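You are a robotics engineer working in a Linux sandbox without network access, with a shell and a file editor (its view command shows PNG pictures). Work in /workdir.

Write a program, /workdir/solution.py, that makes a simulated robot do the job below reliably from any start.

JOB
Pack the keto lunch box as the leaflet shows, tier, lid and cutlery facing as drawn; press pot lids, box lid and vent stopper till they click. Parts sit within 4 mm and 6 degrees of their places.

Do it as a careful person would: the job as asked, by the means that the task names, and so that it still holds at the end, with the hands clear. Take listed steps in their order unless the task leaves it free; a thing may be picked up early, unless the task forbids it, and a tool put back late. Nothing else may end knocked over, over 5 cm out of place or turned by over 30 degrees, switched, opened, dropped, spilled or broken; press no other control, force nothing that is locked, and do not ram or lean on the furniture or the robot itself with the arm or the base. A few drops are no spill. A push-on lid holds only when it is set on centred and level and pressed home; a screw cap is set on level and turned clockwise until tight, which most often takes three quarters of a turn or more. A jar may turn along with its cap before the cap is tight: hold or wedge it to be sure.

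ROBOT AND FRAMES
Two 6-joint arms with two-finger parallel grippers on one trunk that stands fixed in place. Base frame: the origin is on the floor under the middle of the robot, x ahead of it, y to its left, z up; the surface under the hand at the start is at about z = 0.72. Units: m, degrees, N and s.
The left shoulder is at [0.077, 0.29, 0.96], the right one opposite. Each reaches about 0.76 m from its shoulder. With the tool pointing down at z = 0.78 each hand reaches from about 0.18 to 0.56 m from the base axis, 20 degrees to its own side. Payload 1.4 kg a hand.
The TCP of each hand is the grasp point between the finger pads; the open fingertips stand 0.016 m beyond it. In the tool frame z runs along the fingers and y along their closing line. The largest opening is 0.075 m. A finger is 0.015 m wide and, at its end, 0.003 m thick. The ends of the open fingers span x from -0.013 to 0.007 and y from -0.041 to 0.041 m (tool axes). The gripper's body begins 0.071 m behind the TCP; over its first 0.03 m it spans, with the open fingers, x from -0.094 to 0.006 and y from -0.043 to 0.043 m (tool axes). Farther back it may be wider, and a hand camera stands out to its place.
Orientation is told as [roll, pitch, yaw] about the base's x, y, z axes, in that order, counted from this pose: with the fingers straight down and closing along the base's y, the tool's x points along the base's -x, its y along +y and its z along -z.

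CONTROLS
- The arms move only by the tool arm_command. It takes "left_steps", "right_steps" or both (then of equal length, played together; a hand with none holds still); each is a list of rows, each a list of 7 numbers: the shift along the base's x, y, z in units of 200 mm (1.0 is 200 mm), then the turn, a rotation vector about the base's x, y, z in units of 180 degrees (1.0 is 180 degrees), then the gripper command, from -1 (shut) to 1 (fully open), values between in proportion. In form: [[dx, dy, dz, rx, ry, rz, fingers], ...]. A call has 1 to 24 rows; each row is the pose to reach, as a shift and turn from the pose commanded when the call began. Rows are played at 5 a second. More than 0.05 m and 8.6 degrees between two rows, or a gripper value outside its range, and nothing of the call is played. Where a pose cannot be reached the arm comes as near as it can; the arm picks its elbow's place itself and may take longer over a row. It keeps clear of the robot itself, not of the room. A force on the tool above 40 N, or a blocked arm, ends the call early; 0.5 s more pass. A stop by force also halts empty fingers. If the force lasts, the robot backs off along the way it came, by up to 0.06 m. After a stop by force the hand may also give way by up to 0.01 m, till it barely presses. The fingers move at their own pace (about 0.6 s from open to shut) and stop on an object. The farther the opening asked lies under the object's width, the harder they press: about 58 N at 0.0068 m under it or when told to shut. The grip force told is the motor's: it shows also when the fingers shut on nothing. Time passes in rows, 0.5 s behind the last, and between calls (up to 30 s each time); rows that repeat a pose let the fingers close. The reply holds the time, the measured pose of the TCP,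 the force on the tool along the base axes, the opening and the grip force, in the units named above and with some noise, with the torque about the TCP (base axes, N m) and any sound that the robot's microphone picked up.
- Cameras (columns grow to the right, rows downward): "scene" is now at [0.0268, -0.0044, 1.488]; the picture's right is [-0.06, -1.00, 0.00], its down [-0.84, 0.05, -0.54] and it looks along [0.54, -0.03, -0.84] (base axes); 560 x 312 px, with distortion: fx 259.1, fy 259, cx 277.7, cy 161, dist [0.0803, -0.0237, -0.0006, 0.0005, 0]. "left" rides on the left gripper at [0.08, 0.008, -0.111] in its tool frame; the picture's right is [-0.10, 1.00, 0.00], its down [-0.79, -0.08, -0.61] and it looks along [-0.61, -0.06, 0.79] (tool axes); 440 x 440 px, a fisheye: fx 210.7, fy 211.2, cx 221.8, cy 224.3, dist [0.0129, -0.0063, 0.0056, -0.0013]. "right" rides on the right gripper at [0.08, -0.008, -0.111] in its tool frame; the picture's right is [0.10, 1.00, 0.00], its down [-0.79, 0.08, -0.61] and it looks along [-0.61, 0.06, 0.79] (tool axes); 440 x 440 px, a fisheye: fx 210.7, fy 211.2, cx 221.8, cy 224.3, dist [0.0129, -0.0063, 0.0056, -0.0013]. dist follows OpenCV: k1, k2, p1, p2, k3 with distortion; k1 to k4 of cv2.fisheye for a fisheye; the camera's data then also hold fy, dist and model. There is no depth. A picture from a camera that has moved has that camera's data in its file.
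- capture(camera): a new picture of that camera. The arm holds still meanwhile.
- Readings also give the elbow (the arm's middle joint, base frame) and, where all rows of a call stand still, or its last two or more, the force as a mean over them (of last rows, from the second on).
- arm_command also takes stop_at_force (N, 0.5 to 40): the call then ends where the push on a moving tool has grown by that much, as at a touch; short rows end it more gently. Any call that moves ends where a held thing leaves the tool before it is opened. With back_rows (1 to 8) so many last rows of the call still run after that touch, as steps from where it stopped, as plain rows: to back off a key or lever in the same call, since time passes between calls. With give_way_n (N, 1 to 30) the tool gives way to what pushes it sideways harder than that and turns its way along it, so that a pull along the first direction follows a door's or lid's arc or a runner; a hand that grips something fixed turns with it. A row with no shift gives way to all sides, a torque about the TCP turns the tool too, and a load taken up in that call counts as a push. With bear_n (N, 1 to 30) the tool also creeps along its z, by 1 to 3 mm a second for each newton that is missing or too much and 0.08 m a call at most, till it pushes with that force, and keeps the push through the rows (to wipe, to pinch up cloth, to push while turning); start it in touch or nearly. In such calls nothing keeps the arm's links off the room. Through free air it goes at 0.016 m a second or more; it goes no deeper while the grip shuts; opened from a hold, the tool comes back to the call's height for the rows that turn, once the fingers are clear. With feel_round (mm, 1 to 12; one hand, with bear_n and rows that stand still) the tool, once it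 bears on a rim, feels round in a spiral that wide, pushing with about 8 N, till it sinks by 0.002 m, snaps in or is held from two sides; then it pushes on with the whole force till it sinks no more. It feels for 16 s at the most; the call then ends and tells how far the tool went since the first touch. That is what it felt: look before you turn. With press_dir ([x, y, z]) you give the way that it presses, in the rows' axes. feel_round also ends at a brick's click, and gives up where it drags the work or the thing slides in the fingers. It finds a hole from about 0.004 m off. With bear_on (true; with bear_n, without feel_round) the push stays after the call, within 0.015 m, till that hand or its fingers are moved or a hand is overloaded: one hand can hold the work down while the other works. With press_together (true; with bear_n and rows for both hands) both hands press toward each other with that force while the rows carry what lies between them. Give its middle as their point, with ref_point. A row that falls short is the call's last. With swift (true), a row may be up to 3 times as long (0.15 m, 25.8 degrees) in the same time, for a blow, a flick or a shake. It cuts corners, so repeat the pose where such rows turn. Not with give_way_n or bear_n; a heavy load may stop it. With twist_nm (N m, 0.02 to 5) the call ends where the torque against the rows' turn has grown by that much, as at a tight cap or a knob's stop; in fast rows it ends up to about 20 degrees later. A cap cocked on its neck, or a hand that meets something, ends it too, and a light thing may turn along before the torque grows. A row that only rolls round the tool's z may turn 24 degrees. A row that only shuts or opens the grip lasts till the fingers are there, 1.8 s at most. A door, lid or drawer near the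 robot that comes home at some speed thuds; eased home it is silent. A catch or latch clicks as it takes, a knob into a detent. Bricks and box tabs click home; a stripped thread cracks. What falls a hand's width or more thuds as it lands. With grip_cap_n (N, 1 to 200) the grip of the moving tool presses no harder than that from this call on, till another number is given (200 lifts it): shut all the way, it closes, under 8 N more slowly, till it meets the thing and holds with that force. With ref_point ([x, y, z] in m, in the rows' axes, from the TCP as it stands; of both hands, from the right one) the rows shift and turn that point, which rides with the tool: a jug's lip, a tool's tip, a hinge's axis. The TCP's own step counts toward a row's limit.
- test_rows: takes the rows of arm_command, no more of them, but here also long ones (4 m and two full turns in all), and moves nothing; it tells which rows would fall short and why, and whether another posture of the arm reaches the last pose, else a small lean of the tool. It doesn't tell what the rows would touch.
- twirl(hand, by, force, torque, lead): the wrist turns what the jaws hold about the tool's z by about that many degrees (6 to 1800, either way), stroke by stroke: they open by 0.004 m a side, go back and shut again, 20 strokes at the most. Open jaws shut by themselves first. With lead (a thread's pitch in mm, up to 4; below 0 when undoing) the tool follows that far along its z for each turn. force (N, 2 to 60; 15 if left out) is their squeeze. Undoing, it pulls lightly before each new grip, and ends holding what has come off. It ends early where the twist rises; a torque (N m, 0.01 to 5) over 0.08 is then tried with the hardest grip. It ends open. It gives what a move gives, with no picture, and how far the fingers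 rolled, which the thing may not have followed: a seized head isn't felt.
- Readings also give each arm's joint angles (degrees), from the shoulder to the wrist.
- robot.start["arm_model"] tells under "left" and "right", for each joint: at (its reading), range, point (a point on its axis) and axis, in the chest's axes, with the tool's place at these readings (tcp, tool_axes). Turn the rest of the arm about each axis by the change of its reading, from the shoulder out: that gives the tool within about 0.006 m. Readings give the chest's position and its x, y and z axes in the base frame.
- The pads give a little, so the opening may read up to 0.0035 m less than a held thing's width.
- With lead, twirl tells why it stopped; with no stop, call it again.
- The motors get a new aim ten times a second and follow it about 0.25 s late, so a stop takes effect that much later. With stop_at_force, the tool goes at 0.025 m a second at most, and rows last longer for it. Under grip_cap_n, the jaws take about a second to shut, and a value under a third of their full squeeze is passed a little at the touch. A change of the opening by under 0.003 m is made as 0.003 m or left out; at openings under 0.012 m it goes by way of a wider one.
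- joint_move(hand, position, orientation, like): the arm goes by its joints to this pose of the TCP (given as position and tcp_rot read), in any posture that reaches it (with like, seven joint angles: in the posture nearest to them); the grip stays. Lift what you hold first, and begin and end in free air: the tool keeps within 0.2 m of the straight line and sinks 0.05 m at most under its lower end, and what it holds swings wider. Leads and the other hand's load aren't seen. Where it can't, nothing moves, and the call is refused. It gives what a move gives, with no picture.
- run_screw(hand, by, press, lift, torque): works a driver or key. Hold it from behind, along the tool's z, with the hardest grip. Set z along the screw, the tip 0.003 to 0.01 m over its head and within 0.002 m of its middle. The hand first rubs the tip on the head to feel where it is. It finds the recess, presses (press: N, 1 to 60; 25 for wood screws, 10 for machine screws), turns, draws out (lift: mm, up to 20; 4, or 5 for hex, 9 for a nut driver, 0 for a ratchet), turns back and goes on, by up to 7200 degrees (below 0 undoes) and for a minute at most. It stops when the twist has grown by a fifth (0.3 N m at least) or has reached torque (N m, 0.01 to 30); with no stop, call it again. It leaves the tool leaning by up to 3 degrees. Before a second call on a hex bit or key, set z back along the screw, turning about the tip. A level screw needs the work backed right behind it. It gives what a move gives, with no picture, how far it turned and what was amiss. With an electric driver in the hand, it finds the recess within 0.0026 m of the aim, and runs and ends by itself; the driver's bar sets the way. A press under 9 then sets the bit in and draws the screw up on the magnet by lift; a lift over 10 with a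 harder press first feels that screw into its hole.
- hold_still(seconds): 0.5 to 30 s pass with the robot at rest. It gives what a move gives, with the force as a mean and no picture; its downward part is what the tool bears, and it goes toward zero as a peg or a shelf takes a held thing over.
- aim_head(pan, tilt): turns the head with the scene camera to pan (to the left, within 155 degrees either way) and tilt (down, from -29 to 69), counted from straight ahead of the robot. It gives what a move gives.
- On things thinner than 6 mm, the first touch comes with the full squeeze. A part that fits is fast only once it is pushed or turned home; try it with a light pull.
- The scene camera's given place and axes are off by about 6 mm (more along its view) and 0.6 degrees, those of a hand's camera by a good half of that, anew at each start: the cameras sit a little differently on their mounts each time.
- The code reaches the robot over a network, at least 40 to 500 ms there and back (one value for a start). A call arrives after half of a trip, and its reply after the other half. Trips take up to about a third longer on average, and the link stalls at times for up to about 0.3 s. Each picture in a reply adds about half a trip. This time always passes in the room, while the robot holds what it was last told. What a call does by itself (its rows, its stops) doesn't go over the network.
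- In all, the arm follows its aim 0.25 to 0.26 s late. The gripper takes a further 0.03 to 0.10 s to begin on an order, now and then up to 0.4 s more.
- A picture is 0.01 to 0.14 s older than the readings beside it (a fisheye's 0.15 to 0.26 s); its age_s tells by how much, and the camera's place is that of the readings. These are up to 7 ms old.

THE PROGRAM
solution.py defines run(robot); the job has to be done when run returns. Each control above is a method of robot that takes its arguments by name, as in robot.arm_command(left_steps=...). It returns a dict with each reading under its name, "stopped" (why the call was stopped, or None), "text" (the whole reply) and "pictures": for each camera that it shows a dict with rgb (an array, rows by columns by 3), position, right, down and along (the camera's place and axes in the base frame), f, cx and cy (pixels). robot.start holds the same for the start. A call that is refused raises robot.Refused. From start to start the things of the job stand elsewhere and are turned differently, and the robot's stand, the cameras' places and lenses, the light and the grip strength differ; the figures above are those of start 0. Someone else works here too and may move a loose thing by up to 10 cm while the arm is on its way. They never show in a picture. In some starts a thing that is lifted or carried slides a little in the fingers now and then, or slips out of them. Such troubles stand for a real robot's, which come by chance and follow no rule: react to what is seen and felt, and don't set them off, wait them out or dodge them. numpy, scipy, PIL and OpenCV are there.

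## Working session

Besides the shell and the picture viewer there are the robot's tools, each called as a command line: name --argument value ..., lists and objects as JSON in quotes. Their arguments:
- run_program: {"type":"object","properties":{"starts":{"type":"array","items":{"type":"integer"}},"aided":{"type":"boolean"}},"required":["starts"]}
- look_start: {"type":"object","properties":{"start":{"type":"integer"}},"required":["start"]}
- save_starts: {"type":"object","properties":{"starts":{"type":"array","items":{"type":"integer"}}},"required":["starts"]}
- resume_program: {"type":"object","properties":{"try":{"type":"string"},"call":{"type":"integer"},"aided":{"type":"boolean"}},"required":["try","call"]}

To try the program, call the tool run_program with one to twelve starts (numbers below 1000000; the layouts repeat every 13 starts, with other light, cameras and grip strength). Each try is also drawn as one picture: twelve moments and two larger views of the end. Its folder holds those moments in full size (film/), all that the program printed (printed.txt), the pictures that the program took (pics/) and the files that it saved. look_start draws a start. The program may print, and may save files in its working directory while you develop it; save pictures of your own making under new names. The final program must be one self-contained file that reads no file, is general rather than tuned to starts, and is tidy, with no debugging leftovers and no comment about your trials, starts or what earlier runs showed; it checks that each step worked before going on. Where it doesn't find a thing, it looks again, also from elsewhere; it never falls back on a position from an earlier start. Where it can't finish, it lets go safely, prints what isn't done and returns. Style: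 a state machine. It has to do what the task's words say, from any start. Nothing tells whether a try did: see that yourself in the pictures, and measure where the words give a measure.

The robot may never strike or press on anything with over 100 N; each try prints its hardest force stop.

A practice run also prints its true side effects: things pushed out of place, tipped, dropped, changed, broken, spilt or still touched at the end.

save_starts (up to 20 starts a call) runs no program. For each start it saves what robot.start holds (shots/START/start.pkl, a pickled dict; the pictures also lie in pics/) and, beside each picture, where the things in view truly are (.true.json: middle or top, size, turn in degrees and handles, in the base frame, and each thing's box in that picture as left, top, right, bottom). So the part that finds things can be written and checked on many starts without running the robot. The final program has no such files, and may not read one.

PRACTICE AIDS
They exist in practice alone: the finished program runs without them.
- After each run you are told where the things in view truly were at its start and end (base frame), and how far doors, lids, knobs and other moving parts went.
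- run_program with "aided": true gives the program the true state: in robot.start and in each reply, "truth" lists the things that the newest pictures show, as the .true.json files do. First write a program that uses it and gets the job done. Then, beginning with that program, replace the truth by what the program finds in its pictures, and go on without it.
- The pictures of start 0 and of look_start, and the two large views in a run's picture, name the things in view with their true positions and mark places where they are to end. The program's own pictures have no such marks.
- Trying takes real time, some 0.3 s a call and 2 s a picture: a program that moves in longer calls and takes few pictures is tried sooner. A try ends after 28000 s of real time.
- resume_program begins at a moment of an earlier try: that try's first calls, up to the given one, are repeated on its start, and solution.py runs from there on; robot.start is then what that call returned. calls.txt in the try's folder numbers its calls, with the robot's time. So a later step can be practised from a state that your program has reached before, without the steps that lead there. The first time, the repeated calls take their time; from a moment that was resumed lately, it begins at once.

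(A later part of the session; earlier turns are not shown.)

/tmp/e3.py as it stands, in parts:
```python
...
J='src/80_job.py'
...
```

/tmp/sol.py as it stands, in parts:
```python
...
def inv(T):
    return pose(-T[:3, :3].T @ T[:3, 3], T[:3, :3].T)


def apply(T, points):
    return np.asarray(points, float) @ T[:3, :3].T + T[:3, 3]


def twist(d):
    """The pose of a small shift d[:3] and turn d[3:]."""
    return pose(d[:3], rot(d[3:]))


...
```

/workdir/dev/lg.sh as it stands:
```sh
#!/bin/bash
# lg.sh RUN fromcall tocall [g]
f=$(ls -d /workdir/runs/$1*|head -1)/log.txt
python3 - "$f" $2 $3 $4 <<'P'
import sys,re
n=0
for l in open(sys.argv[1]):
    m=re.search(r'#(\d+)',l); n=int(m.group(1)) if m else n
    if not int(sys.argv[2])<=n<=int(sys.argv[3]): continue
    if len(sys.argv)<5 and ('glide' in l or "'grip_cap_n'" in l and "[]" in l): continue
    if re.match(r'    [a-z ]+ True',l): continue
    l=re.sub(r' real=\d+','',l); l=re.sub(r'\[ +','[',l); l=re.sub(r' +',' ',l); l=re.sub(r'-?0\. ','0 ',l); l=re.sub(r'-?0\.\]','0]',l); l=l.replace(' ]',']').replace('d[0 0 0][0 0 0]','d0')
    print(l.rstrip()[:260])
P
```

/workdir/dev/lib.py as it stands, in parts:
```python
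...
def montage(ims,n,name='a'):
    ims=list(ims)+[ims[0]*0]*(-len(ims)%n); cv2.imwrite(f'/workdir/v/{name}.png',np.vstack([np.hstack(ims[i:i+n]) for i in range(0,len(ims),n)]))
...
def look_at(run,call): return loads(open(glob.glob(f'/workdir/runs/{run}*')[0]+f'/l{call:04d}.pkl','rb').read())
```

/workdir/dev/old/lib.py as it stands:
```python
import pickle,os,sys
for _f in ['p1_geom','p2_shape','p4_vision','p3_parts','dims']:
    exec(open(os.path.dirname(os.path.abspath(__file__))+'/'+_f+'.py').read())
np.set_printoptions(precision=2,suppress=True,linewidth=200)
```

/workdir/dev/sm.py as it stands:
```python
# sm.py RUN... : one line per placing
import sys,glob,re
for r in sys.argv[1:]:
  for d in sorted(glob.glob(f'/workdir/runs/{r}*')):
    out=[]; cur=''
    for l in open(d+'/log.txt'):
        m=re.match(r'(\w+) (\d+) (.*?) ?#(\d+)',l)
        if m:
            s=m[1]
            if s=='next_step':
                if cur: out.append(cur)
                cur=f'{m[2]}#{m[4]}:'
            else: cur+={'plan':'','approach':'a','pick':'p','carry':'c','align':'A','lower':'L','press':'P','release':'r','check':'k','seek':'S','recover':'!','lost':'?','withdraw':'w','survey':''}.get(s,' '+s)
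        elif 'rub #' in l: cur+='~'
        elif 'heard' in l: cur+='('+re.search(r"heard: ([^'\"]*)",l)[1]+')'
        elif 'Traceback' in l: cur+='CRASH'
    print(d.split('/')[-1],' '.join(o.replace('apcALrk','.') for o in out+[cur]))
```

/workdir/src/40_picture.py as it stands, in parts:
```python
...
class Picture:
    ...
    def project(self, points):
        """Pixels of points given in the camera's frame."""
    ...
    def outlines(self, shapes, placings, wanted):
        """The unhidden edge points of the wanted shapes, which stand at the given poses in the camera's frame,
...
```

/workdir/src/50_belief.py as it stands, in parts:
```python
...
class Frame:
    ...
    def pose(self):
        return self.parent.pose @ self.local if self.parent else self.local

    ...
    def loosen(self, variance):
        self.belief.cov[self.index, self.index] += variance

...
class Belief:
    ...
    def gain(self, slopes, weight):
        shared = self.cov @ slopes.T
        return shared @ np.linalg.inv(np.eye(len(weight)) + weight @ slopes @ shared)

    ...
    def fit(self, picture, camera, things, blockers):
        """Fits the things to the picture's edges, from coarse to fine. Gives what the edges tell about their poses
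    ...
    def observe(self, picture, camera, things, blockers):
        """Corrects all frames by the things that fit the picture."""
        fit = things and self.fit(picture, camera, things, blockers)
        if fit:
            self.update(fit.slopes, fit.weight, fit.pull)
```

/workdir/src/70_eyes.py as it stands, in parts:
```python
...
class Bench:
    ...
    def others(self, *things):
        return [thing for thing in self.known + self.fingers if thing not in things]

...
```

```bash
cd /workdir/dev && export OMP_NUM_THREADS=1; (for n in cheese cradle; do echo $n; timeout 200 python3 hand.py $n pick,carry,align,check 021; done > /tmp/p1 & for n in pot egg; do echo $n; timeout 200 python3 hand.py $n pick,carry,align,check 021; done > /tmp/p2; wait); cat /tmp/p1 /tmp/p2
```

```text
cheese
02113 pick [-0.2 -0.2 0.3]>[-0.1 0.1 0.3] m0.82 | carry [0.4 0. -0. ]>[1.1 0.1 -0.3] m0.84 | align [-1.2 2.1 1.8]>[-2.2 2.2 2.3] m0.78 | check [-1.9 1.8 1.8]>[-1.8 1.9 1.9] m0.85
02119 pick [-0.6 -0.2 0.1]>[-0.3 0.1 0.1] m0.67 | carry [0.4 0.1 0.3]>[0.5 0.2 0.3] m0.82 | align [-0.4 -0.6 0.7]>[-1.2 -0.5 1.1] m0.77 | check [-1. 0.7 1.8]>[-1.4 0.3 1.8] m0.78
02121 pick [0. -0.2 0.3]>[0.2 0.1 0.2] m0.79 | carry [-0.1 0.2 -0.1]>[0.3 0.2 -0.4] m0.84 | align [-1.1 -0. 1.1]>[-1.5 0.1 1.3] m0.80 | check [-0.4 0.4 3.5]>[-2.7 0.3 3.2] m0.83
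02122 pick [0.7 -0.3 0.2]>[0.5 -0.1 0.1] m0.88 | carry [1.7 0.1 -0.2]>[0.7 0.4 0.1] m0.85 | align [-0.9 0.3 1.9]>[-1.5 0.5 1.8] m0.81 | check [-0.9 1. 2.8]>[-2.1 1. 2.5] m0.86
02125 pick [-0.4 -0.6 0.2]>[-0.1 -0.1 0.1] m0.79 | carry [-0.3 -0.2 0.4]>[0.1 -0.1 0. ] m0.83 | align [0.2 -0.8 1.3]>[-0.8 -0.8 1.5] m0.77 | check [-0.3 -0.3 1.9]>[-0.4 -0.2 2. ] m0.81
cradle
02113 pick [-0.1 0.4 -0.1]>[-0.6 0.8 0. ] m0.81 | carry [-0.5 0.7 0.2]>[-0.7 0.7 0.9] m0.90 | align [-1.9 -0.6 -1. ]>[-1.9 -0.6 -0.2] m0.86 | check [-0.6 -0.8 1. ]>[-1.1 -1.1 0.5] m0.77
02114 pick [-0.5 1.1 -0.1]>[-1.4 0.8 0.1] m0.79 | carry [-1.6 1.6 0.3]>[-1.9 1.6 0.9] m0.88 | align [-1.1 -1.9 0. ]>[-1.1 -1.8 0.5] m0.87 | check [0.5 -1.9 1.7]>[-0.7 -1.9 1.3] m0.78
02117 pick [0.5 1.1 -0. ]>[-0.1 1.2 0.1] m0.78 | carry [0.5 1.1 1.1]>[0.3 1. 1.3] m0.91 | align [-2.7 -0.7 -0. ]>[-2.6 -0.7 0.1] m0.87 | check [-1.9 -1. 1.3]>[-2.1 -0.9 0.9] m0.75
02118 pick [-1.3 1.2 -0.1]>[-1.5 1.2 0.1] m0.80 | carry [-1.3 1.1 0.7]>[-1.4 1.1 1.3] m0.90 | align [-0.8 -2.4 0.2]>[-0.7 -2.4 0.6] m0.88 | check [-1.3 -2.8 2.3]>[-1.4 -2.4 1.8] m0.77
02119 pick [0.5 1.1 -0. ]>[-0.1 1.3 0.1] m0.75 | carry [-0.9 2.1 0.8]>[-1.2 2.1 1.3] m0.89 | align [-3.5 -1.6 0.4]>[-3.5 -1.6 0.7] m0.86 | check [-2.8 -1.3 1.6]>[-3.3 -1.6 1.3] m0.77
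02121 pick [0.3 1.9 0.1]>[0.2 1.6 0.2] m0.70 | carry [-0.1 2.3 0.1]>[-0. 2.2 0.5] m0.88 | align [-4.1 -0.4 -0.5]>[-3.9 -0.3 -0.2] m0.87 | check [-3.1 -1.3 1.5]>[-4.2 -0.9 0.9] m0.77
02122 pick [0.5 1.1 -0.2]>[-0.1 1.1 -0.1] m0.79 | carry [-0.5 1.9 0. ]>[-0.7 1.8 0.6] m0.90 | align [-2.2 -2.3 0.5]>[-2. -2.3 0.8] m0.88 | check [-2.2 -1.9 2.4]>[-2.9 -2.2 2. ] m0.75
02125 pick [0.9 2. -0.1]>[0.2 1.5 0.1] m0.82 | carry [-1.9 3.2 0.4]>[-2.4 3.1 0.6] m0.90 | align [-5.6 -0.9 0.2]>[-5.8 -0.9 0.4] m0.87 | check [-4.1 -1.3 1.9]>[-4.8 -1.7 1.5] m0.77
pot
02113 pick [0. 0.1 0.4]>[-0.3 0.3 0.4] m0.89 | carry [0.2 1. 0.7]>[-0.2 1.2 1. ] m0.84 | align [0.8 0.5 -0.5]>[0.3 0.6 0. ] m0.82 | check [0.2 1.4 1.1]>[-0.7 1.5 1.2] m0.78
02119 pick [0.8 0.4 0.5]>[0.3 0.7 0.6] m0.87 | carry [0.2 1.4 1. ]>[0.1 1.5 0.8] m0.82 | align [1.1 0.1 0.5]>[0.6 0.2 0.7] m0.81 | check [0.8 0.9 1.4]>[-0.2 0.4 1.4] m0.75
02121 pick [0.6 0.3 0.3]>[0.1 0.5 0.4] m0.87 | carry [0.4 0.7 0.9]>[0.2 0.8 1.2] m0.80 | align [1.2 -0.9 0.6]>[1. -0.8 0.6] m0.79 | check [1.6 -1. 1.4]>[0.6 -0.4 1.2] m0.75
02122 pick [0.4 0.1 0.2]>[0.2 0.3 0.3] m0.86 | carry [0.8 0.7 1.1]>[0.6 0.8 1.4] m0.84 | align [1.2 0.1 0.6]>[1.6 0. 0.2] m0.83 | check [0.5 0.4 2.3]>[-0.1 0.3 1.9] m0.77
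02125 pick [0. 0.3 0.7]>[-0.6 0.6 0.8] m0.91 | carry [-0. 0.8 1.1]>[-0.6 1. 1. ] m0.84 | align [1.3 0. 0.2]>[0.6 0.2 0.5] m0.82 | check [0.7 0.5 1.3]>[-0.6 0.6 1.5] m0.76
egg
02113 pick [0.2 0.2 -0.2]>[0.7 0.4 -0.2] m0.90 | carry [1.5 0.2 -0.2]>[1.6 0.3 -0.4] m0.84 | align [0.7 0.8 0.6]>[0.4 0.5 -4.7] m0.49 | check [0.9 0.8 -0.5]>[0.5 0.7 -0.4] m0.88
02119 pick [0.1 0.7 -0.2]>[0.3 0.9 -0.2] m0.84 | carry [0.6 1. 0.2]>[0.2 1. -0.1] m0.79 | align [1.5 0.9 0.5]>[1.7 1. 0.1] m0.69 | check [2.4 -1.3 0.7]>[0.1 0.8 0.5] m0.84
02121 pick [0.3 0.4 -0.1]>[0.4 0.4 -0.1] m0.87 | carry [0.4 0.4 0.5]>[0.4 0.5 0.2] m0.78 | align [0.8 -0.2 0.8]>[1.3 -0.2 0.6] m0.71 | check [0.4 -0.8 -0.5]>[0.5 -0.7 -0.3] m0.87
02122 pick [0.5 -0.1 -0.2]>[0.9 0.2 -0.2] m0.90 | carry [1.7 1.1 0.6]>[1.4 1.2 0.8] m0.83 | align [0.7 0.2 0.7]>[-0.5 0.3 -6.5] m0.69 | check [2.8 -3. 1. ]>[0.3 -0.4 0.8] m0.85
02125 pick [0.3 0.6 -0.1]>[1. 0.6 -0.1] m0.87 | carry [0.1 0.9 1. ]>[0.2 0.9 0.5] m0.82 | align [1.4 0.5 0.5]>[-0.8 0.7 -5.7] m0.66 | check [-0.7 -1.1 1.2]>[0. 0.2 1.2] m0.89
```

```bash
cd /workdir/dev && cat > fit1.py <<'E'
from lib import *
# fit1.py RUN:CALL:half ... believed outline (green) and free fit (magenta)
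ims=[]
for a in sys.argv[1:]:
    run,c,h=a.split(':'); h=int(h); J,state,truth=look_at(run,int(c)); b=J.bench; t=J.thing
    T=[x for x in b.known if x is not t]; b.belief.observe(b.picture,b.camera,T,b.others(*T)); O=b.others(t)
    def rim(L): return b.picture.outlines([x.shape for x in [t]+O],[inv(b.camera.pose)@P for P in [L]+[x.pose for x in O]],[0])
    t.loosen(t.freedom); f=b.belief.fit(b.picture,b.camera,[t],O); d=b.belief.gain(f.slopes,f.weight)[t.index]@f.pull
    u,v=b.picture.project(apply(inv(b.camera.pose)@t.pose,t.shape.middle)).astype(int).clip(h,439-h)
    s=400/(2*h); im=255*(b.picture.rgb/255*1.15).clip(0,1)**.7
    im=cv2.resize(im[v-h:v+h,u-h:u+h,::-1].astype(np.uint8),(400,400),interpolation=cv2.INTER_CUBIC)
    for L,col in (t.pose,(0,255,0)),(t.pose@twist(d),(255,0,255)):
      for p in rim(L).pixel: cv2.circle(im,tuple(int(x*16) for x in (p-[u-h,v-h]+.5)*s-.5),16,col,-1,cv2.LINE_AA,4)
    cv2.putText(im,f'{run[-2:]} {c} {state} {(d[:3]*1e3).round(1)}',(5,20),0,.6,(255,255,255)); ims.append(im)
montage(ims,min(3,len(ims)))
E
for r in 13 22 25; do awk '/^align 5/{f=1} f&&/look #/{print $2; exit}' ../runs/021_start$r/log.txt; done
```

```text
#169
#166
#169
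```

```bash
cd /workdir/dev && python3 fit1.py 021_start13:169:60 021_start22:166:60 021_start25:169:60 021_start25:165:60 021_start25:171:60 021_start21:192:60 2>&1 | tail -3
```

```text
(no output)
```

View /workdir/v/a.png

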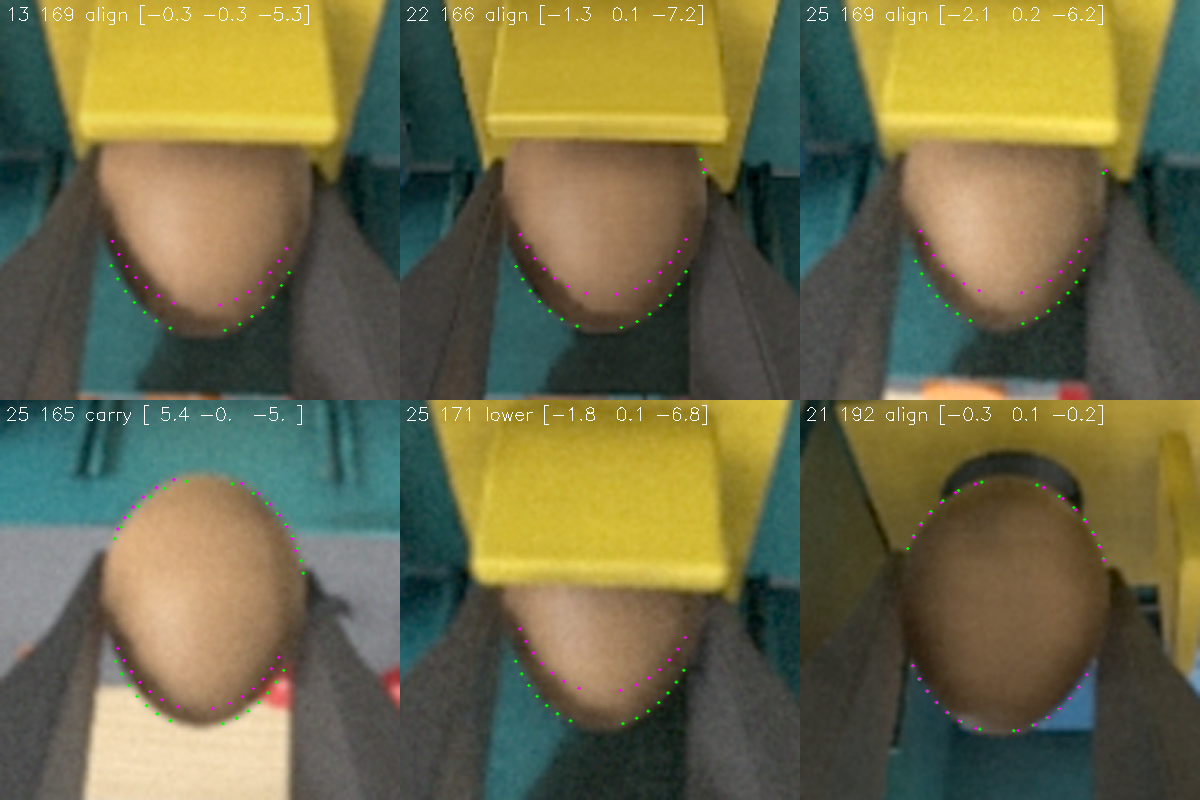

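```bash
cd /workdir/dev && export OMP_NUM_THREADS=1; python3 sm.py 018 020 | cut -c1-200; (for n in divider tier; do echo $n; timeout 200 python3 hand.py $n approach,pick,carry,align,check 018 020; done > /tmp/p1 & for n in spoon fork 'olive cup'; do echo $n; timeout 200 python3 hand.py "$n" approach,pick,carry,align,check 018 020; done > /tmp/p2; wait); cat /tmp/p1 /tmp/p2
```

```text
018_start0 0#15:. 2#39:apcALALALALrk 7#88:apcALALALALrk 8#133: 8#133:S 8#137: 8#137:S 8#141: 8#141:S 8#145: finish
018_start2 0#15:. 3#40:. 4#67:. 9#92:apcALP(snap)rk 10#123:apcALPrk 21#157: finish
018_start3 0#15:. 1#39:. 5#63:. 6#87:. 11#111:. 21#137: finish
018_start4 0#15:. 11#39:apcALALALrk 12#78:. 13#103:apcALr! finish
018_start5 0#15:. 13#38:apc! finish
020_start0 0#15:. 13#38:. 13#62:. 14#91:. 15#120:. 16#147:. 21#175: finish
020_start1 0#15:. 13#39:. 13#63:. 17#92:. 17#117:apcALP(snap)rk 18#152:apcALP(snap)rk 21#178: finish
020_start2 0#15:. 13#39:. 13#64:. 17#91:. 17#118:apcALP(snap)rk 19#152:. 20#182:. 21#212: finish
020_start3 0#15:. 3#40:. 4#66:. 9#96:apcAL~AL~P!!!!!!!!!!!!! finish
020_start4 0#15:. 2#38:. 7#67:. 7#99:. 7#130:. 7#157:. 7#190:. 7#222:a 7#225:. 8#255:. 8#282:. 8#315:. 8#346:. 8#376: 8#376:S 8#389:S 8#403:S 8#417: finish
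divider
0183 approach [1.5 0.1 -0.3]>[1.5 -0.1 -0.3] m0.89 | pick [1.3 0. -0.3]>[1.4 0.1 -0.3] m0.76 | carry [1.5 0. -1. ]>[0.6 -0.3 1.2] m0.92 | align [1.7 1.1 -0.7]>[0.5 0.8 1.3] m0.91 | check [1.7 0.8 1.8]>[1.7 0.4 1.9] m0.73
0184 approach [1.9 -0.2 -0.1]>[2.8 0.9 -0.1] m0.89 | pick [2. 0. -0.1]>[2.1 0.3 -0.1] m0.86 | carry [1.5 -0.2 0.7]>[1.7 -0.2 2.1] m0.92 | align [-2.5 0.4 3.6]>[-1.4 0.4 3.7] m0.91 | check [-4.2 -0.3 2.3]>[-4.4 0.3 2.5] m0.79
tier
0184 approach [-3.2 3.1 0.1]>[-3.2 3. 0. ] m0.92 | pick [-3.4 2.6 0.1]>[-3.6 3.1 0.1] m0.87 | carry [0. 1.7 0.8]>[0. 1.6 0.2] m0.86 | align [-1.2 -4. 3.3]>[-1.9 -3.9 0.4] m0.87
0185 approach [0.7 1.6 -0. ]>[0.7 1.7 -0. ] m0.87 | pick [0.7 1.6 0. ]>[0.6 1.6 -0. ] m0.87 | carry [0.2 1.8 2. ]>[0.6 1.8 0.7] m0.83
0200 approach [-4.3 0.8 -0.1]>[-3.5 0.9 -0.1] m0.91 | pick [-3.8 0.6 -0.1]>[-3.4 0.7 0.1] m0.87 | carry [-2.8 1.8 0.8]>[-2.9 1.8 -0. ] m0.89 | align [-0.2 -0.2 2.3]>[-0.3 -0.1 1.3] m0.89 | check [1.3 -0.6 0.1]>[0.5 -0.9 1.1] m0.89
0201 approach [-0.1 2.4 -0.1]>[1.5 2.4 -0.1] m0.86 | pick [0.2 2.4 -0.2]>[0.3 2.6 -0.1] m0.79 | carry [1.1 2.5 0.3]>[1.6 2.5 -0.6] m0.83 | align [-0.8 -0.3 1.4]>[-0.7 -0.3 0.5] m0.85 | check [-1. 0.6 0.2]>[-0.9 0.2 0.2] m0.86
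0202 align [0.6 -1.3 1.6]>[0.6 -1.3 0.4] m0.87 | check [0.7 -0.8 -0.1]>[0.2 -0.9 1.8] m0.90
spoon
0202 approach [0.5 -0.9 -0.3]>[0.8 -0.9 -0.3] m0.93 | pick [0.5 -3.5 -0.2]>[0.5 -3.3 -0.1] m0.89 | carry [0.2 -3.5 0.3]>[0.4 -3.5 1.2] m0.91 | align [1.5 -1.3 1.2]>[1.7 -1.3 2.3] m0.91 | check [1.7 -2.7 2.5]>[1.1 -2.2 2.5] m0.91
fork
0202 align [0.7 -0.5 2.3]>[1.1 -0.4 3. ] m0.91 | check [1.3 -1. 2.5]>[1.5 -0.7 2.6] m0.92
olive cup
0200 approach [0.1 -0.2 -0. ]>[0.5 -0.1 0. ] m0.87 | pick [0.1 -0.2 -0. ]>[-0.4 -0.5 0.2] m0.79 | carry [-0.1 0.1 0.9]>[-1.2 0.6 2.3] m0.81 | align [1.1 -0.9 -1. ]>[-0.7 -0.2 1.2] m0.82 | check [1.8 -0.3 0.4]>[3.7 -0.9 -1.6] m0.61
```

```bash
cd /workdir/dev && ./lg.sh 021_start25 306 331 g | cut -c1-220;  ./lg.sh 021_start13 296 312 g | cut -c1-220
```

```text
 look #308 cam[-0.5 0.3 0.3] | box 94 0.35 d[0 -0.2 0][0 0 0] | pot lid 44 0.88 d0 | off[-1.1 -1.2 57.9][-1. -0.3 1.] lift 58.3 Fz -0.1 w 48.1
 glide #309 miss [0.8 -0.9 1.7][0 -0.3 0.1] bias [0 0 -0.4][0.1 0 0] F [-2.9, 0.0, 0.0]
align 9 pot lid #309 t=902
 glide #310 miss [-1.1 -0.2 0.9][0 0.1 0.2] bias [0.5 -0.4 0.4][0.1 -0.1 0] F [-0.8, 1.0, -0.9]
 glide #311 miss [1.2 -0.5 0.7][-0.1 -0.3 0] bias [-0.1 -0.5 0.8][0.1 -0.1 0.1] F [1.4, 0.3, -0.5]
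 glide #312 miss [0.2 0.6 -0.5][0 -0.2 0.2] bias [0.5 -0.7 1.2][0.1 -0.3 0.1] F [0.3, 0.0, -0.4]
 look #313 cam[-0.7 -0.4 -0.2] | box 89 0.34 d0 | pot lid 42 0.69 d0 | off[1. -1. 11.3][-0.3 0 -0.1] lift 11.4 Fz -0.4 w 47.8
 glide #314 miss [-0.4 0.1 0][0.1 0.1 -0.1] bias [0.6 -0.4 1.][0 -0.3 0.2] F [-1.8, 0.9, -0.2]
 look #315 cam[-0.3 -0.8 -0.2] | box 87 0.37 d[-0.1 0 0][0 0 0] | pot lid 42 0.67 d0 | off[1. 0.1 10.7][0 -0.1 0.1] lift 10.8 Fz -0.2 w 47.8
lower 9 pot lid #315 t=925
 glide #316 miss [-0.9 -0.2 -6.7][-0.5 0.4 -0.2] bias [0.4 -0.4 1.][0.1 -0.3 0.1] F [-0.6, -0.6, 5.1]
 look #317 cam[-0.5 -1.1 -0.1] | box 86 0.36 d[-0.1 0 0][0 0 0] | pot lid 42 0.63 d0 | off[0.8 0.5 6.7][0.3 0.4 0.1] lift 6.9 Fz 5.1 w 47.8
 rub #318 2 N miss [1.8 -0.6 5.][0.4 -0.5 -0.1] F [-1.1, 0.1, -0.8]
 glide #319 miss [-0.2 -1. -1.1][-0.1 0.2 -0.4] bias [0.4 -0.4 1.][0.1 -0.3 0.1] F [-1.1, 0.2, 1.2]
 look #320 cam[-0.2 -0.8 0.2] | box 84 0.35 d0 | pot lid 42 0.63 d0 | off[-0.3 0 1.3][0.1 0.1 0.4] lift 1.4 Fz 1.2 w 47.8
press 9 pot lid #320 t=942
 press #321 10 N miss [0.8 -0.9 0.1][0 0 -0.1] F [-0.8, 0.2, 10.0]
 look #322 cam[0.3 -0.2 0.2] | box 84 0.36 d0 | pot lid 41 0.90 d[1.3 0 1.3][1.9 9.3 0] | off[0.6 -0.4 1.4][1.8 9.4 0.1] lift 5.4 Fz 10.0 w 47.8
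release 9 pot lid #322 t=948
 glide #325 miss [1.7 -0.9 2.5][0 -0.6 -0.1] bias [0 0 0][0 0 0] F [1.1, 0.4, -0.6]
check 9 pot lid #326 t=958
 look #327 cam[-0.2 -1.1 -0.1] | box 90 0.34 d[0 -0.4 0][0 0 0.1] | pot lid 58 0.92 d[-0.4 -0.6 2.][1.6 8.4 -0.1] | off[-0.1 -0.3 2.][1.6 8.4 -0.1] lift 5.5 Fz -1.7 w 55.9
 look #329 cam[-0.4 -0.2 0] | box 155 0.81 d[0.2 0.1 0][0 0 0] | pot lid 58 0.91 d[-0.3 0.1 0.1][-0.4 0.4 0] | off[-0.4 -0.2 2.1][1.3 8.8 0] lift 5.9 Fz 0.2 w 55.9
 look #331 cam[-0.2 0 0] | box 89 0.89 d[-0.1 0.1 0][0 0 0] | pot lid 58 0.87 d[0.1 -0.2 -0.2][0 -0.5 0] | off[-0.3 -0.3 1.9][1.3 8.3 -0.1] lift 5.4 Fz -0.9 w 55.9
next_step 9 pot lid #331 t=968
plan 9 pot lid #331 t=968
 grasp right lean -16 yaw -115 -> -102 [370.5 -305. 776.7] [371.9 -303.1 775.5]
approach 9 pot lid #331 t=968
 look #296 cam[0 0.1 -0.2] | box 93 0.36 d[-0.1 -0.1 0][0 0 0] | pot lid 45 0.90 d0 | off[0.9 -2. 56.8][-0.7 -0.3 0.9] lift 57.1 Fz -0.5 w 47.8
 glide #297 miss [1.2 -0.5 1.8][0.2 -0.3 -0.3] bias [0.4 -0.1 -1.3][-0.1 0 0.1] F [2.9, -0.4, -1.2]
align 9 pot lid #297 t=915
 glide #298 miss [-0.5 1.2 0.7][0.1 0.1 0.3] bias [1. -0.3 -0.4][0 -0.2 0] F [-0.6, -0.4, -0.4]
 glide #299 miss [1.4 -0.2 0.2][0.1 -0.1 0] bias [0.8 0.3 0][0 -0.1 0.1] F [-3.1, 0.2, 0.2]
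 glide #300 miss [0 0.1 0.4][0.1 0 -0.1] bias [1.5 0.2 0.1][0.1 -0.2 0.1] F [-1.8, 0.4, 0.1]
 look #301 cam[0 -0.4 -0.2] | box 86 0.34 d[0 -0.1 0][0 0 0] | pot lid 42 0.68 d0 | off[0.7 0.1 10.3][0 0 0] lift 10.4 Fz 0.1 w 47.8
lower 9 pot lid #301 t=932
 glide #302 miss [-2.3 0 -6.2][-0.4 0.5 0] bias [1.5 0.3 0.3][0.1 -0.2 0] F [-1.1, -0.2, 4.7]
 look #303 cam[0.1 -0.6 -0.1] | box 84 0.30 d[-0.1 0 0][0 0 0] | pot lid 41 0.70 d0 | off[0 2.6 6.1][0.4 0.5 -0.1] lift 6.4 Fz 4.7 w 47.8
 rub #304 2 N miss [2.9 0 4.4][0.4 -1. -0.2] F [-0.1, 0.2, -0.1]
 glide #305 miss [0.3 0.4 -0.8][0.1 -0.1 -0.1] bias [1.5 0.3 0.3][0.1 -0.2 0] F [-1.6, 0.9, 0.3]
 look #306 cam[-0.1 0.6 -0.3] | box 83 0.37 d[-0.1 0.1 0][0 0 0] | pot lid 37 0.88 d[2.2 -0.2 -0.1][1.6 7.8 0] | off[2.2 -0.8 0.4][1.4 7.8 0.2] lift 3.8 Fz 0.3 w 47.8
press 9 pot lid #306 t=950
 press #307 10 N miss [1.9 1.4 0.3][0 -0.4 0.2] F [-0.5, -1.7, 8.1]
 look #308 cam[0.8 -0.8 -0.2] | box 70 0.50 d[-0.1 0 0][0 0 0] | pot lid 22 0.90 d[0.6 -0.1 -1.3][0.8 3.8 0] | off[3. -0.8 -1.9][0.6 3.8 -0.3] lift -0.2 Fz 8.1 w 47.6
 #309 {} ['heard: snap'] w 0.0476 g 27.8 F [1.0, -0.5, 15.3]
 press #309 18 N miss [2.8 3.1 3.3][0.4 -0.5 0.5] F [1.0, -0.5, 15.3]
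 look #310 cam[0.8 -0.1 0.1] | box 82 0.54 d[0 -0.7 -0.1][-0.4 -0.2 -0.1] | pot lid 19 0.84 d0 | off[3.6 -1. -2.6][0.1 -0.1 -0.4] lift -2.5 Fz 15.3 w 47.6
release 9 pot lid #310 t=964
```

```bash
cd /workdir; wc -l src/*.py dev/*.py
```

```text
    97 src/10_geom.py
   198 src/20_shape.py
    77 src/30_parts.py
   144 src/40_picture.py
   206 src/50_belief.py
   261 src/60_arm.py
    49 src/65_steps.py
   156 src/70_eyes.py
   401 src/80_job.py
    72 dev/ba.py
    64 dev/ba3.py
    12 dev/cmp.py
    10 dev/crop.py
    14 dev/ex_dither.py
    41 dev/ex_geo.py
    24 dev/ex_press.py
    20 dev/ex_probe.py
    12 dev/ex_side.py
    15 dev/fit1.py
    20 dev/gal.py
    26 dev/hand.py
   113 dev/hook.py
    95 dev/lib.py
    10 dev/mk.py
     5 dev/mkparts.py
    27 dev/mkviews.py
    47 dev/mock.py
    18 dev/mv.py
     1 dev/opt.py
     7 dev/ov.py
    18 dev/plans.py
     9 dev/raw.py
    24 dev/reg.py
    10 dev/reg2.py
     6 dev/reg3.py
    18 dev/rel.py
    17 dev/sm.py
    13 dev/t1.py
    26 dev/t10.py
    10 dev/t11.py
    14 dev/t12.py
     7 dev/t13.py
    10 dev/t14.py
     8 dev/t15.py
     8 dev/t16.py
     7 dev/t17.py
    24 dev/t2.py
    16 dev/t20.py
    11 dev/t21.py
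    21 dev/t22.py
    14 dev/t23.py
     7 dev/t24.py
    11 dev/t3.py
     3 dev/t4.py
    15 dev/t5.py
    12 dev/t6.py
     9 dev/t7.py
    12 dev/t8.py
    17 dev/t9.py
     8 dev/zoom.py
    13 dev/zz.py
  2640 total
```

```bash
cd /workdir; cat src/10_geom.py src/20_shape.py
```

```text
"""Packs the keto lunch box.

Every part is a model whose edges are fitted to the pictures. One Kalman filter holds the parts' poses and the
errors of the arms and cameras. A state machine takes the parts in the leaflet's order, and checks each step.
"""
import re
from types import SimpleNamespace

import cv2
import numpy as np
from scipy.linalg import block_diag
from scipy.spatial import ConvexHull
from scipy.spatial.transform import Rotation

MM = 0.001
DEG = np.pi / 180
X, Y, Z = np.eye(3)
TABLE = 0.72


# ---------------------------------------------------------------- poses

def rot(vector):
    """Rotation matrix of a rotation vector."""
    return cv2.Rodrigues(np.asarray(vector, float))[0]


def rotvec(matrix):
    return Rotation.from_matrix(matrix[:3, :3]).as_rotvec()


def pose(position=(0, 0, 0), rotation=None, yaw=0.0):
    T = np.eye(4)
    T[:3, :3] = rot(Z * yaw * DEG) if rotation is None else rotation
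    T[:3, 3] = position
    return T


def inv(T):
    return pose(-T[:3, :3].T @ T[:3, 3], T[:3, :3].T)


def apply(T, points):
    return np.asarray(points, float) @ T[:3, :3].T + T[:3, 3]


def twist(d):
    """The pose of a small shift d[:3] and turn d[3:]."""
    return pose(d[:3], rot(d[3:]))


def untwist(T):
    return np.r_[T[:3, 3], rotvec(T)]


def adjoint(T):
    R = T[:3, :3]
    return np.block([[R, np.cross(T[:3, 3], R.T).T], [0 * R, R]])


def shifted(T, shift):
    return pose(T[:3, 3] + shift, T[:3, :3])


def yaw_of(T):
    return np.arctan2(T[1, 0], T[0, 0]) / DEG


def tilt_of(T):
    return np.arccos(np.clip(T[2, 2], -1, 1)) / DEG


def wrap(angle, period=360):
    return (angle + period / 2) % period - period / 2


def norm(v):
    return np.linalg.norm(v, axis=-1)


def unit(v):
    return v / (norm(v)[..., None] + 1e-12)


def dot(a, b):
    return (a * b).sum(-1)


def tool(yaw, lean=0.0, roll=0.0):
    """Tool axes with the fingers down, their tips leaning by `lean` toward the heading `yaw`."""
    turn = Rotation.from_euler("xyz", [roll, -lean, yaw], degrees=True).as_matrix()
    return turn @ np.diag([-1.0, 1.0, -1.0])


def spread(flat, height=0.0, tilt=0.0, yaw=0.0):
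    """Standard deviations of a pose, from millimetres and degrees."""
    return np.array([flat * MM, flat * MM, height * MM, tilt * DEG, tilt * DEG, yaw * DEG])
# ---------------------------------------------------------------- shapes

COLOURS = dict(  # hue, saturation and its spread, brightness beside that of the table
    teal=(179, 0.60, 0.13, 0.60), yellow=(53, 0.66, 0.12, 1.25), lime=(73, 0.57, 0.10, 0.90),
    orange=(26, 0.66, 0.08, 1.25), red=(0, 0.74, 0.08, 1.00), blue=(205, 0.54, 0.10, 1.20),
    egg=(28, 0.47, 0.05, 0.95), wood=(37, 0.34, 0.05, 0.95), white=(32, 0.11, 0.06, 1.10),
    grey=(0, 0.00, 0.06, 0.52), black=(0, 0.00, 0.06, 0.30), purple=(295, 0.45, 0.13, 0.48),
    pink=(349, 0.50, 0.09, 0.75), ochre=(47, 0.62, 0.14, 0.62))
COLOURS = {name: np.array([np.cos(hue * DEG), np.sin(hue * DEG), saturation, width, np.log(180 * brightness)])
           for name, (hue, saturation, width, brightness) in COLOURS.items()}


CREASE = 0.3


def tones(rgb, colour):
    """By how many spreads pixels differ from a colour in saturation, hue and brightness."""
    (r, g, b), (cos, sin, saturation, width, usual) = np.moveaxis(rgb, -1, 0), np.moveaxis(colour, -1, 0)
    top = rgb.max(-1) + 8
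    u, v = (r - (g + b) / 2) / top, 0.866 * (g - b) / top
    return np.stack([(u * cos + v * sin - saturation) / width, (v * cos - u * sin) / 0.06,
                     (np.log(top) - usual) / 0.3], -1)


class Shape:
    """A thing's edges, for fitting it to pictures, and its convex solids. It is built in millimetres."""

    def __init__(self, colour, step=5, period=180):
        self.colour = self.paint = COLOURS[colour]
        self.step, self.period = step, period  # the period is the turn after which it looks the same; 0 if round
        self.edges = np.zeros((0, 20))  # point, tangent, the two faces' normals, radius, inner, wall, colour
        self.rounds = np.zeros((0, 4))  # radius, height and normal of a turned surface
        self.solids = []
        self.corners = np.zeros((0, 3))

    def painted(self, colour):
        self.paint = COLOURS[colour]
        return self

    def add(self, points, tangent, first, second, radius=0.0, inner=False):
        """Adds edge points. One at the foot of a wall gets the number of the point over it: in poor light only one
        of the two shows."""
        count, E = len(points), self.edges
        wall = np.arange(len(E), len(E) + count)
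        if np.all(first == -Z) and not inner:
            tops = np.flatnonzero(E[:, 8] == 1)
            turned = norm((second + 0 * points)[:, None] - E[tops, 9:12])
            wall = tops[(norm(points[:, None, :2] * MM - E[tops, :2]) + 0.02 * turned).argmin(1)]
        columns = points * MM, tangent, first, second, [radius * MM, inner], wall[:, None], self.paint
        self.edges = np.vstack([E, np.hstack([v + np.zeros((count, 1)) for v in columns])])
        return self

    def steps(self, length):
        count = max(1, int(round(length / self.step)))
        return (np.arange(count) + 0.5) / count

    def line(self, a, b, first, second, **kind):
        a, b = np.array(a, float), np.array(b, float)
        return self.add(a + self.steps(norm(b - a))[:, None] * (b - a), unit(b - a), first, second, **kind)

    def solid(self, points):
        points = np.asarray(points, float) * MM
        planes = np.unique(ConvexHull(points).equations.round(6), axis=0)
        middle = (points.min(0) + points.max(0)) / 2
        self.solids.append((planes, middle, norm(points - middle).max()))
        self.corners = np.vstack([self.corners, points])
        self.low, self.high = self.corners.min(0), self.corners.max(0)
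        self.middle, self.reach = (self.low + self.high) / 2, norm(self.high - self.low) / 2
        self.small = self.reach < 0.07
        return self

    def outline(self, sx, sy, corner):
        """Points and outward normals round a rectangle with rounded corners."""
        points, normals = [], []
        for k in range(4):
            out, along = rot(Z * k * np.pi / 2).T[:2]
            a, b = ((sx, sy) if k % 2 == 0 else (sy, sx)) / np.array(2.0) - corner
            for t in self.steps(2 * b) if b > 0.5 else ():
                points.append(out * (a + corner) + along * b * (2 * t - 1))
                normals.append(out)
            for t in self.steps(corner * np.pi / 2) * np.pi / 2 if corner > 1 else ():
                normals.append(out * np.cos(t) + along * np.sin(t))
                points.append(out * a + along * b + corner * normals[-1])
        return np.array(points), np.array(normals)

    def loop(self, sx, sy, corner, z, at=(0, 0), up=1, out=1, radius=0.0, slope=0.0, **kind):
        """The edge between a level face (looking up or down) and a wall (looking out or in)."""
        points, normals = self.outline(sx, sy, corner)
        wall = unit(out * normals + slope * Z)
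        points = points + [*at, z] - radius * (wall + up * Z)
        return self.add(points, np.cross(Z, normals), up * Z, wall, radius, **kind)

    def ring(self, r, z, **kind):
        return self.loop(2 * r, 2 * r, r, z, **kind)

    def posts(self, sx, sy, corner, z0, z1, at=(0, 0), **kind):
        for i in (-1, 1):
            for j in (-1, 1):
                foot = at[0] + i * (sx / 2 - corner), at[1] + j * (sy / 2 - corner)
                self.line([*foot, z0], [*foot, z1], i * X, j * Y, radius=corner, **kind)
        return self

    def slab(self, sx, sy, z0, z1, at=(0, 0), corner=0.0, bevel=0.0):
        cut, edge = 0.6 * corner, 0.6 * bevel * (bevel > 1.5)
        return self.solid([(at[0] + i * (sx / 2 - a - inset), at[1] + j * (sy / 2 - b - inset), z)
                           for i in (-1, 1) for j in (-1, 1) for a, b in ((0, cut), (cut, 0))
                           for inset, z in ((edge, z0), (0, z0 + edge), (0, z1 - edge), (edge, z1))])

    def block(self, sx, sy, z0, z1, at=(0, 0), corner=0.0, bevel=0.0, foot=True, inner=False):
        self.loop(sx, sy, corner, z1, at, radius=bevel, inner=inner)
        if foot:
            self.loop(sx, sy, corner, z0, at, up=-1, radius=bevel, inner=inner)
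        if not inner:
            self.posts(sx, sy, corner, z0 + bevel, z1 - bevel, at)
        return self.slab(sx, sy, z0, z1, at, corner, bevel)

    def collar(self, bore, r, z0, z1, at, **kind):
        for out, size in (-1, bore), (1, r):
            self.ring(size, z1, at=at, out=out, **kind).ring(size, z0, at=at, out=out, up=-1, **kind)
        return self

    def plate(self, half, z0, z1):
        """A flat piece whose outline is the given line and its mirror image."""
        for side in (-1, 1):
            for (x0, y0), (x1, y1) in zip(half, half[1:]):
                wall = unit(np.array([y0 - y1, side * (x1 - x0), 0]))
                for z, up in (z1, Z), (z0, -Z):
                    self.line([x0, side * y0, z], [x1, side * y1, z], up, wall)
        return self.solid([(x, side * y, z) for x, y in half for side in (-1, 1) for z in (z0, z1)])

    def tub(self, sx, sy, corner, wall, z0, floor, z1, bevel):
        self.loop(sx, sy, corner, z1, radius=bevel).loop(sx, sy, corner, z0, up=-1, radius=bevel)
        self.posts(sx, sy, corner, z0, z1)
        for side in (-1, 1):
            self.slab(wall, sy - corner, z0, z1, (side * (sx - wall) / 2, 0))
            self.slab(sx - corner, wall, z0, z1, (0, side * (sy - wall) / 2))
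        return self.slab(sx, sy, z0, floor, corner=corner)

    def turned(self, profile, hull):
        """A surface of revolution through the (radius, height) pairs, from the foot up, and a solid likewise."""
        profile = np.array(profile, float)
        for a, b in zip(profile, profile[1:]):
            normal = unit(np.array([b[1] - a[1], a[0] - b[0]]))
            rows = [np.r_[(a + t * (b - a)) * MM, normal] for t in self.steps(norm(b - a))]
            self.rounds = np.vstack([self.rounds, rows])
        angles = np.arange(12) * np.pi / 6
        return self.solid([(r * np.cos(t), r * np.sin(t), z) for r, z in hull for t in angles])

    def cone(self, r0, r1, z0, z1, bevel=0.0):
        slope, edge = (r0 - r1) / (z1 - z0), 0.6 * bevel * (bevel > 1.5)
        self.ring(r1, z1, slope=slope, radius=bevel).ring(r0, z0, up=-1, slope=slope, radius=bevel)
        hull = (r0 - edge, z0), (r0, z0 + edge), (r1, z1 - edge), (r1 - edge, z1)
        return self.turned([(r0, z0 + bevel), (r1, z1 - bevel)], hull)

    def contour(self, eye):
        """Points and tangents of all edges, the way out of the thing at each (or to the lit side, at an inner
        edge), its colour, its wall's number, whether it is an inner edge, whether it is on the outline, and whether it
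        shows from `eye`."""
        E = self.edges
        point, tangent, first, second, radius = E[:, :3], E[:, 3:6], E[:, 6:9], E[:, 9:12], E[:, 12:13]
        view = eye - point
        view -= dot(view, tangent)[:, None] * tangent
        faces = np.c_[dot(view, first), dot(view, second)] > radius
        rim, inner = faces[:, 0] != faces[:, 1], E[:, 13] > 0
        across = np.cross(tangent, unit(view))
        across *= np.sign(dot(across, np.where((rim | inner)[:, None], first + second, second)))[:, None]
        out = np.where(rim[:, None], across + view * radius / dot(view, view)[:, None], CREASE * first + second)
        across *= np.where(inner & (first[:, 2] * dot(across, second) > 0), -1, 1)[:, None]
        found = [(point + radius * unit(out), tangent, across, E[:, 15:], E[:, 14].astype(int), inner, rim & ~inner,
                  rim | (faces.all(1) & (inner | (first[:, 2] == 1))))]
        r, z, nr, nz = self.rounds.T
        cosine = (nr * r + nz * (z - eye[2])) / (nr * np.hypot(*eye[:2]) + 1e-12)
        for side in (-1, 1) if len(r) else ():
            angle = np.arctan2(eye[1], eye[0]) + side * np.arccos(np.clip(cosine, -1, 1))
            c, s = np.cos(angle), np.sin(angle)
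            point, normal = np.c_[r * c, r * s, z], np.c_[nr * c, nr * s, nz]
            found.append((point, unit(np.cross(normal, eye - point)), normal, np.tile(self.colour, (len(r), 1)),
                          len(E) + 2 * np.arange(len(r)) + (side > 0), r < 0, r > 0, abs(cosine) < 1))
        return [np.concatenate(column) for column in zip(*found)]

    def hides(self, eye, points, margin=0.0):
        """Which of the points lie behind this shape, grown by `margin`."""
        hidden = np.zeros(len(points), bool)
        rays = points - eye
        lengths = dot(rays, rays)
        for planes, middle, reach in self.solids:
            nearest = np.clip(rays @ (middle - eye) / lengths, 0, 1)[:, None] * rays + eye - middle
            near = np.flatnonzero((dot(nearest, nearest) < (reach + max(0, 2 * margin)) ** 2) & ~hidden)
            if len(near):
                rate = rays[near] @ planes[:, :3].T
                when = (margin - planes[:, 3] - planes[:, :3] @ eye) / np.where(abs(rate) < 1e-12, 1e-12, rate)
                enter = np.where(rate <= -1e-12, when, 0).max(1)
                hidden[near] = enter < np.where(rate > -1e-12, when, 1).min(1).clip(max=1)
        return hidden

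    def gap(self, points):
        """How far the nearest of the points stays off this shape, or a little less."""
        return min((points @ planes[:, :3].T + planes[:, 3]).max(1).min() for planes, _, _ in self.solids)
```

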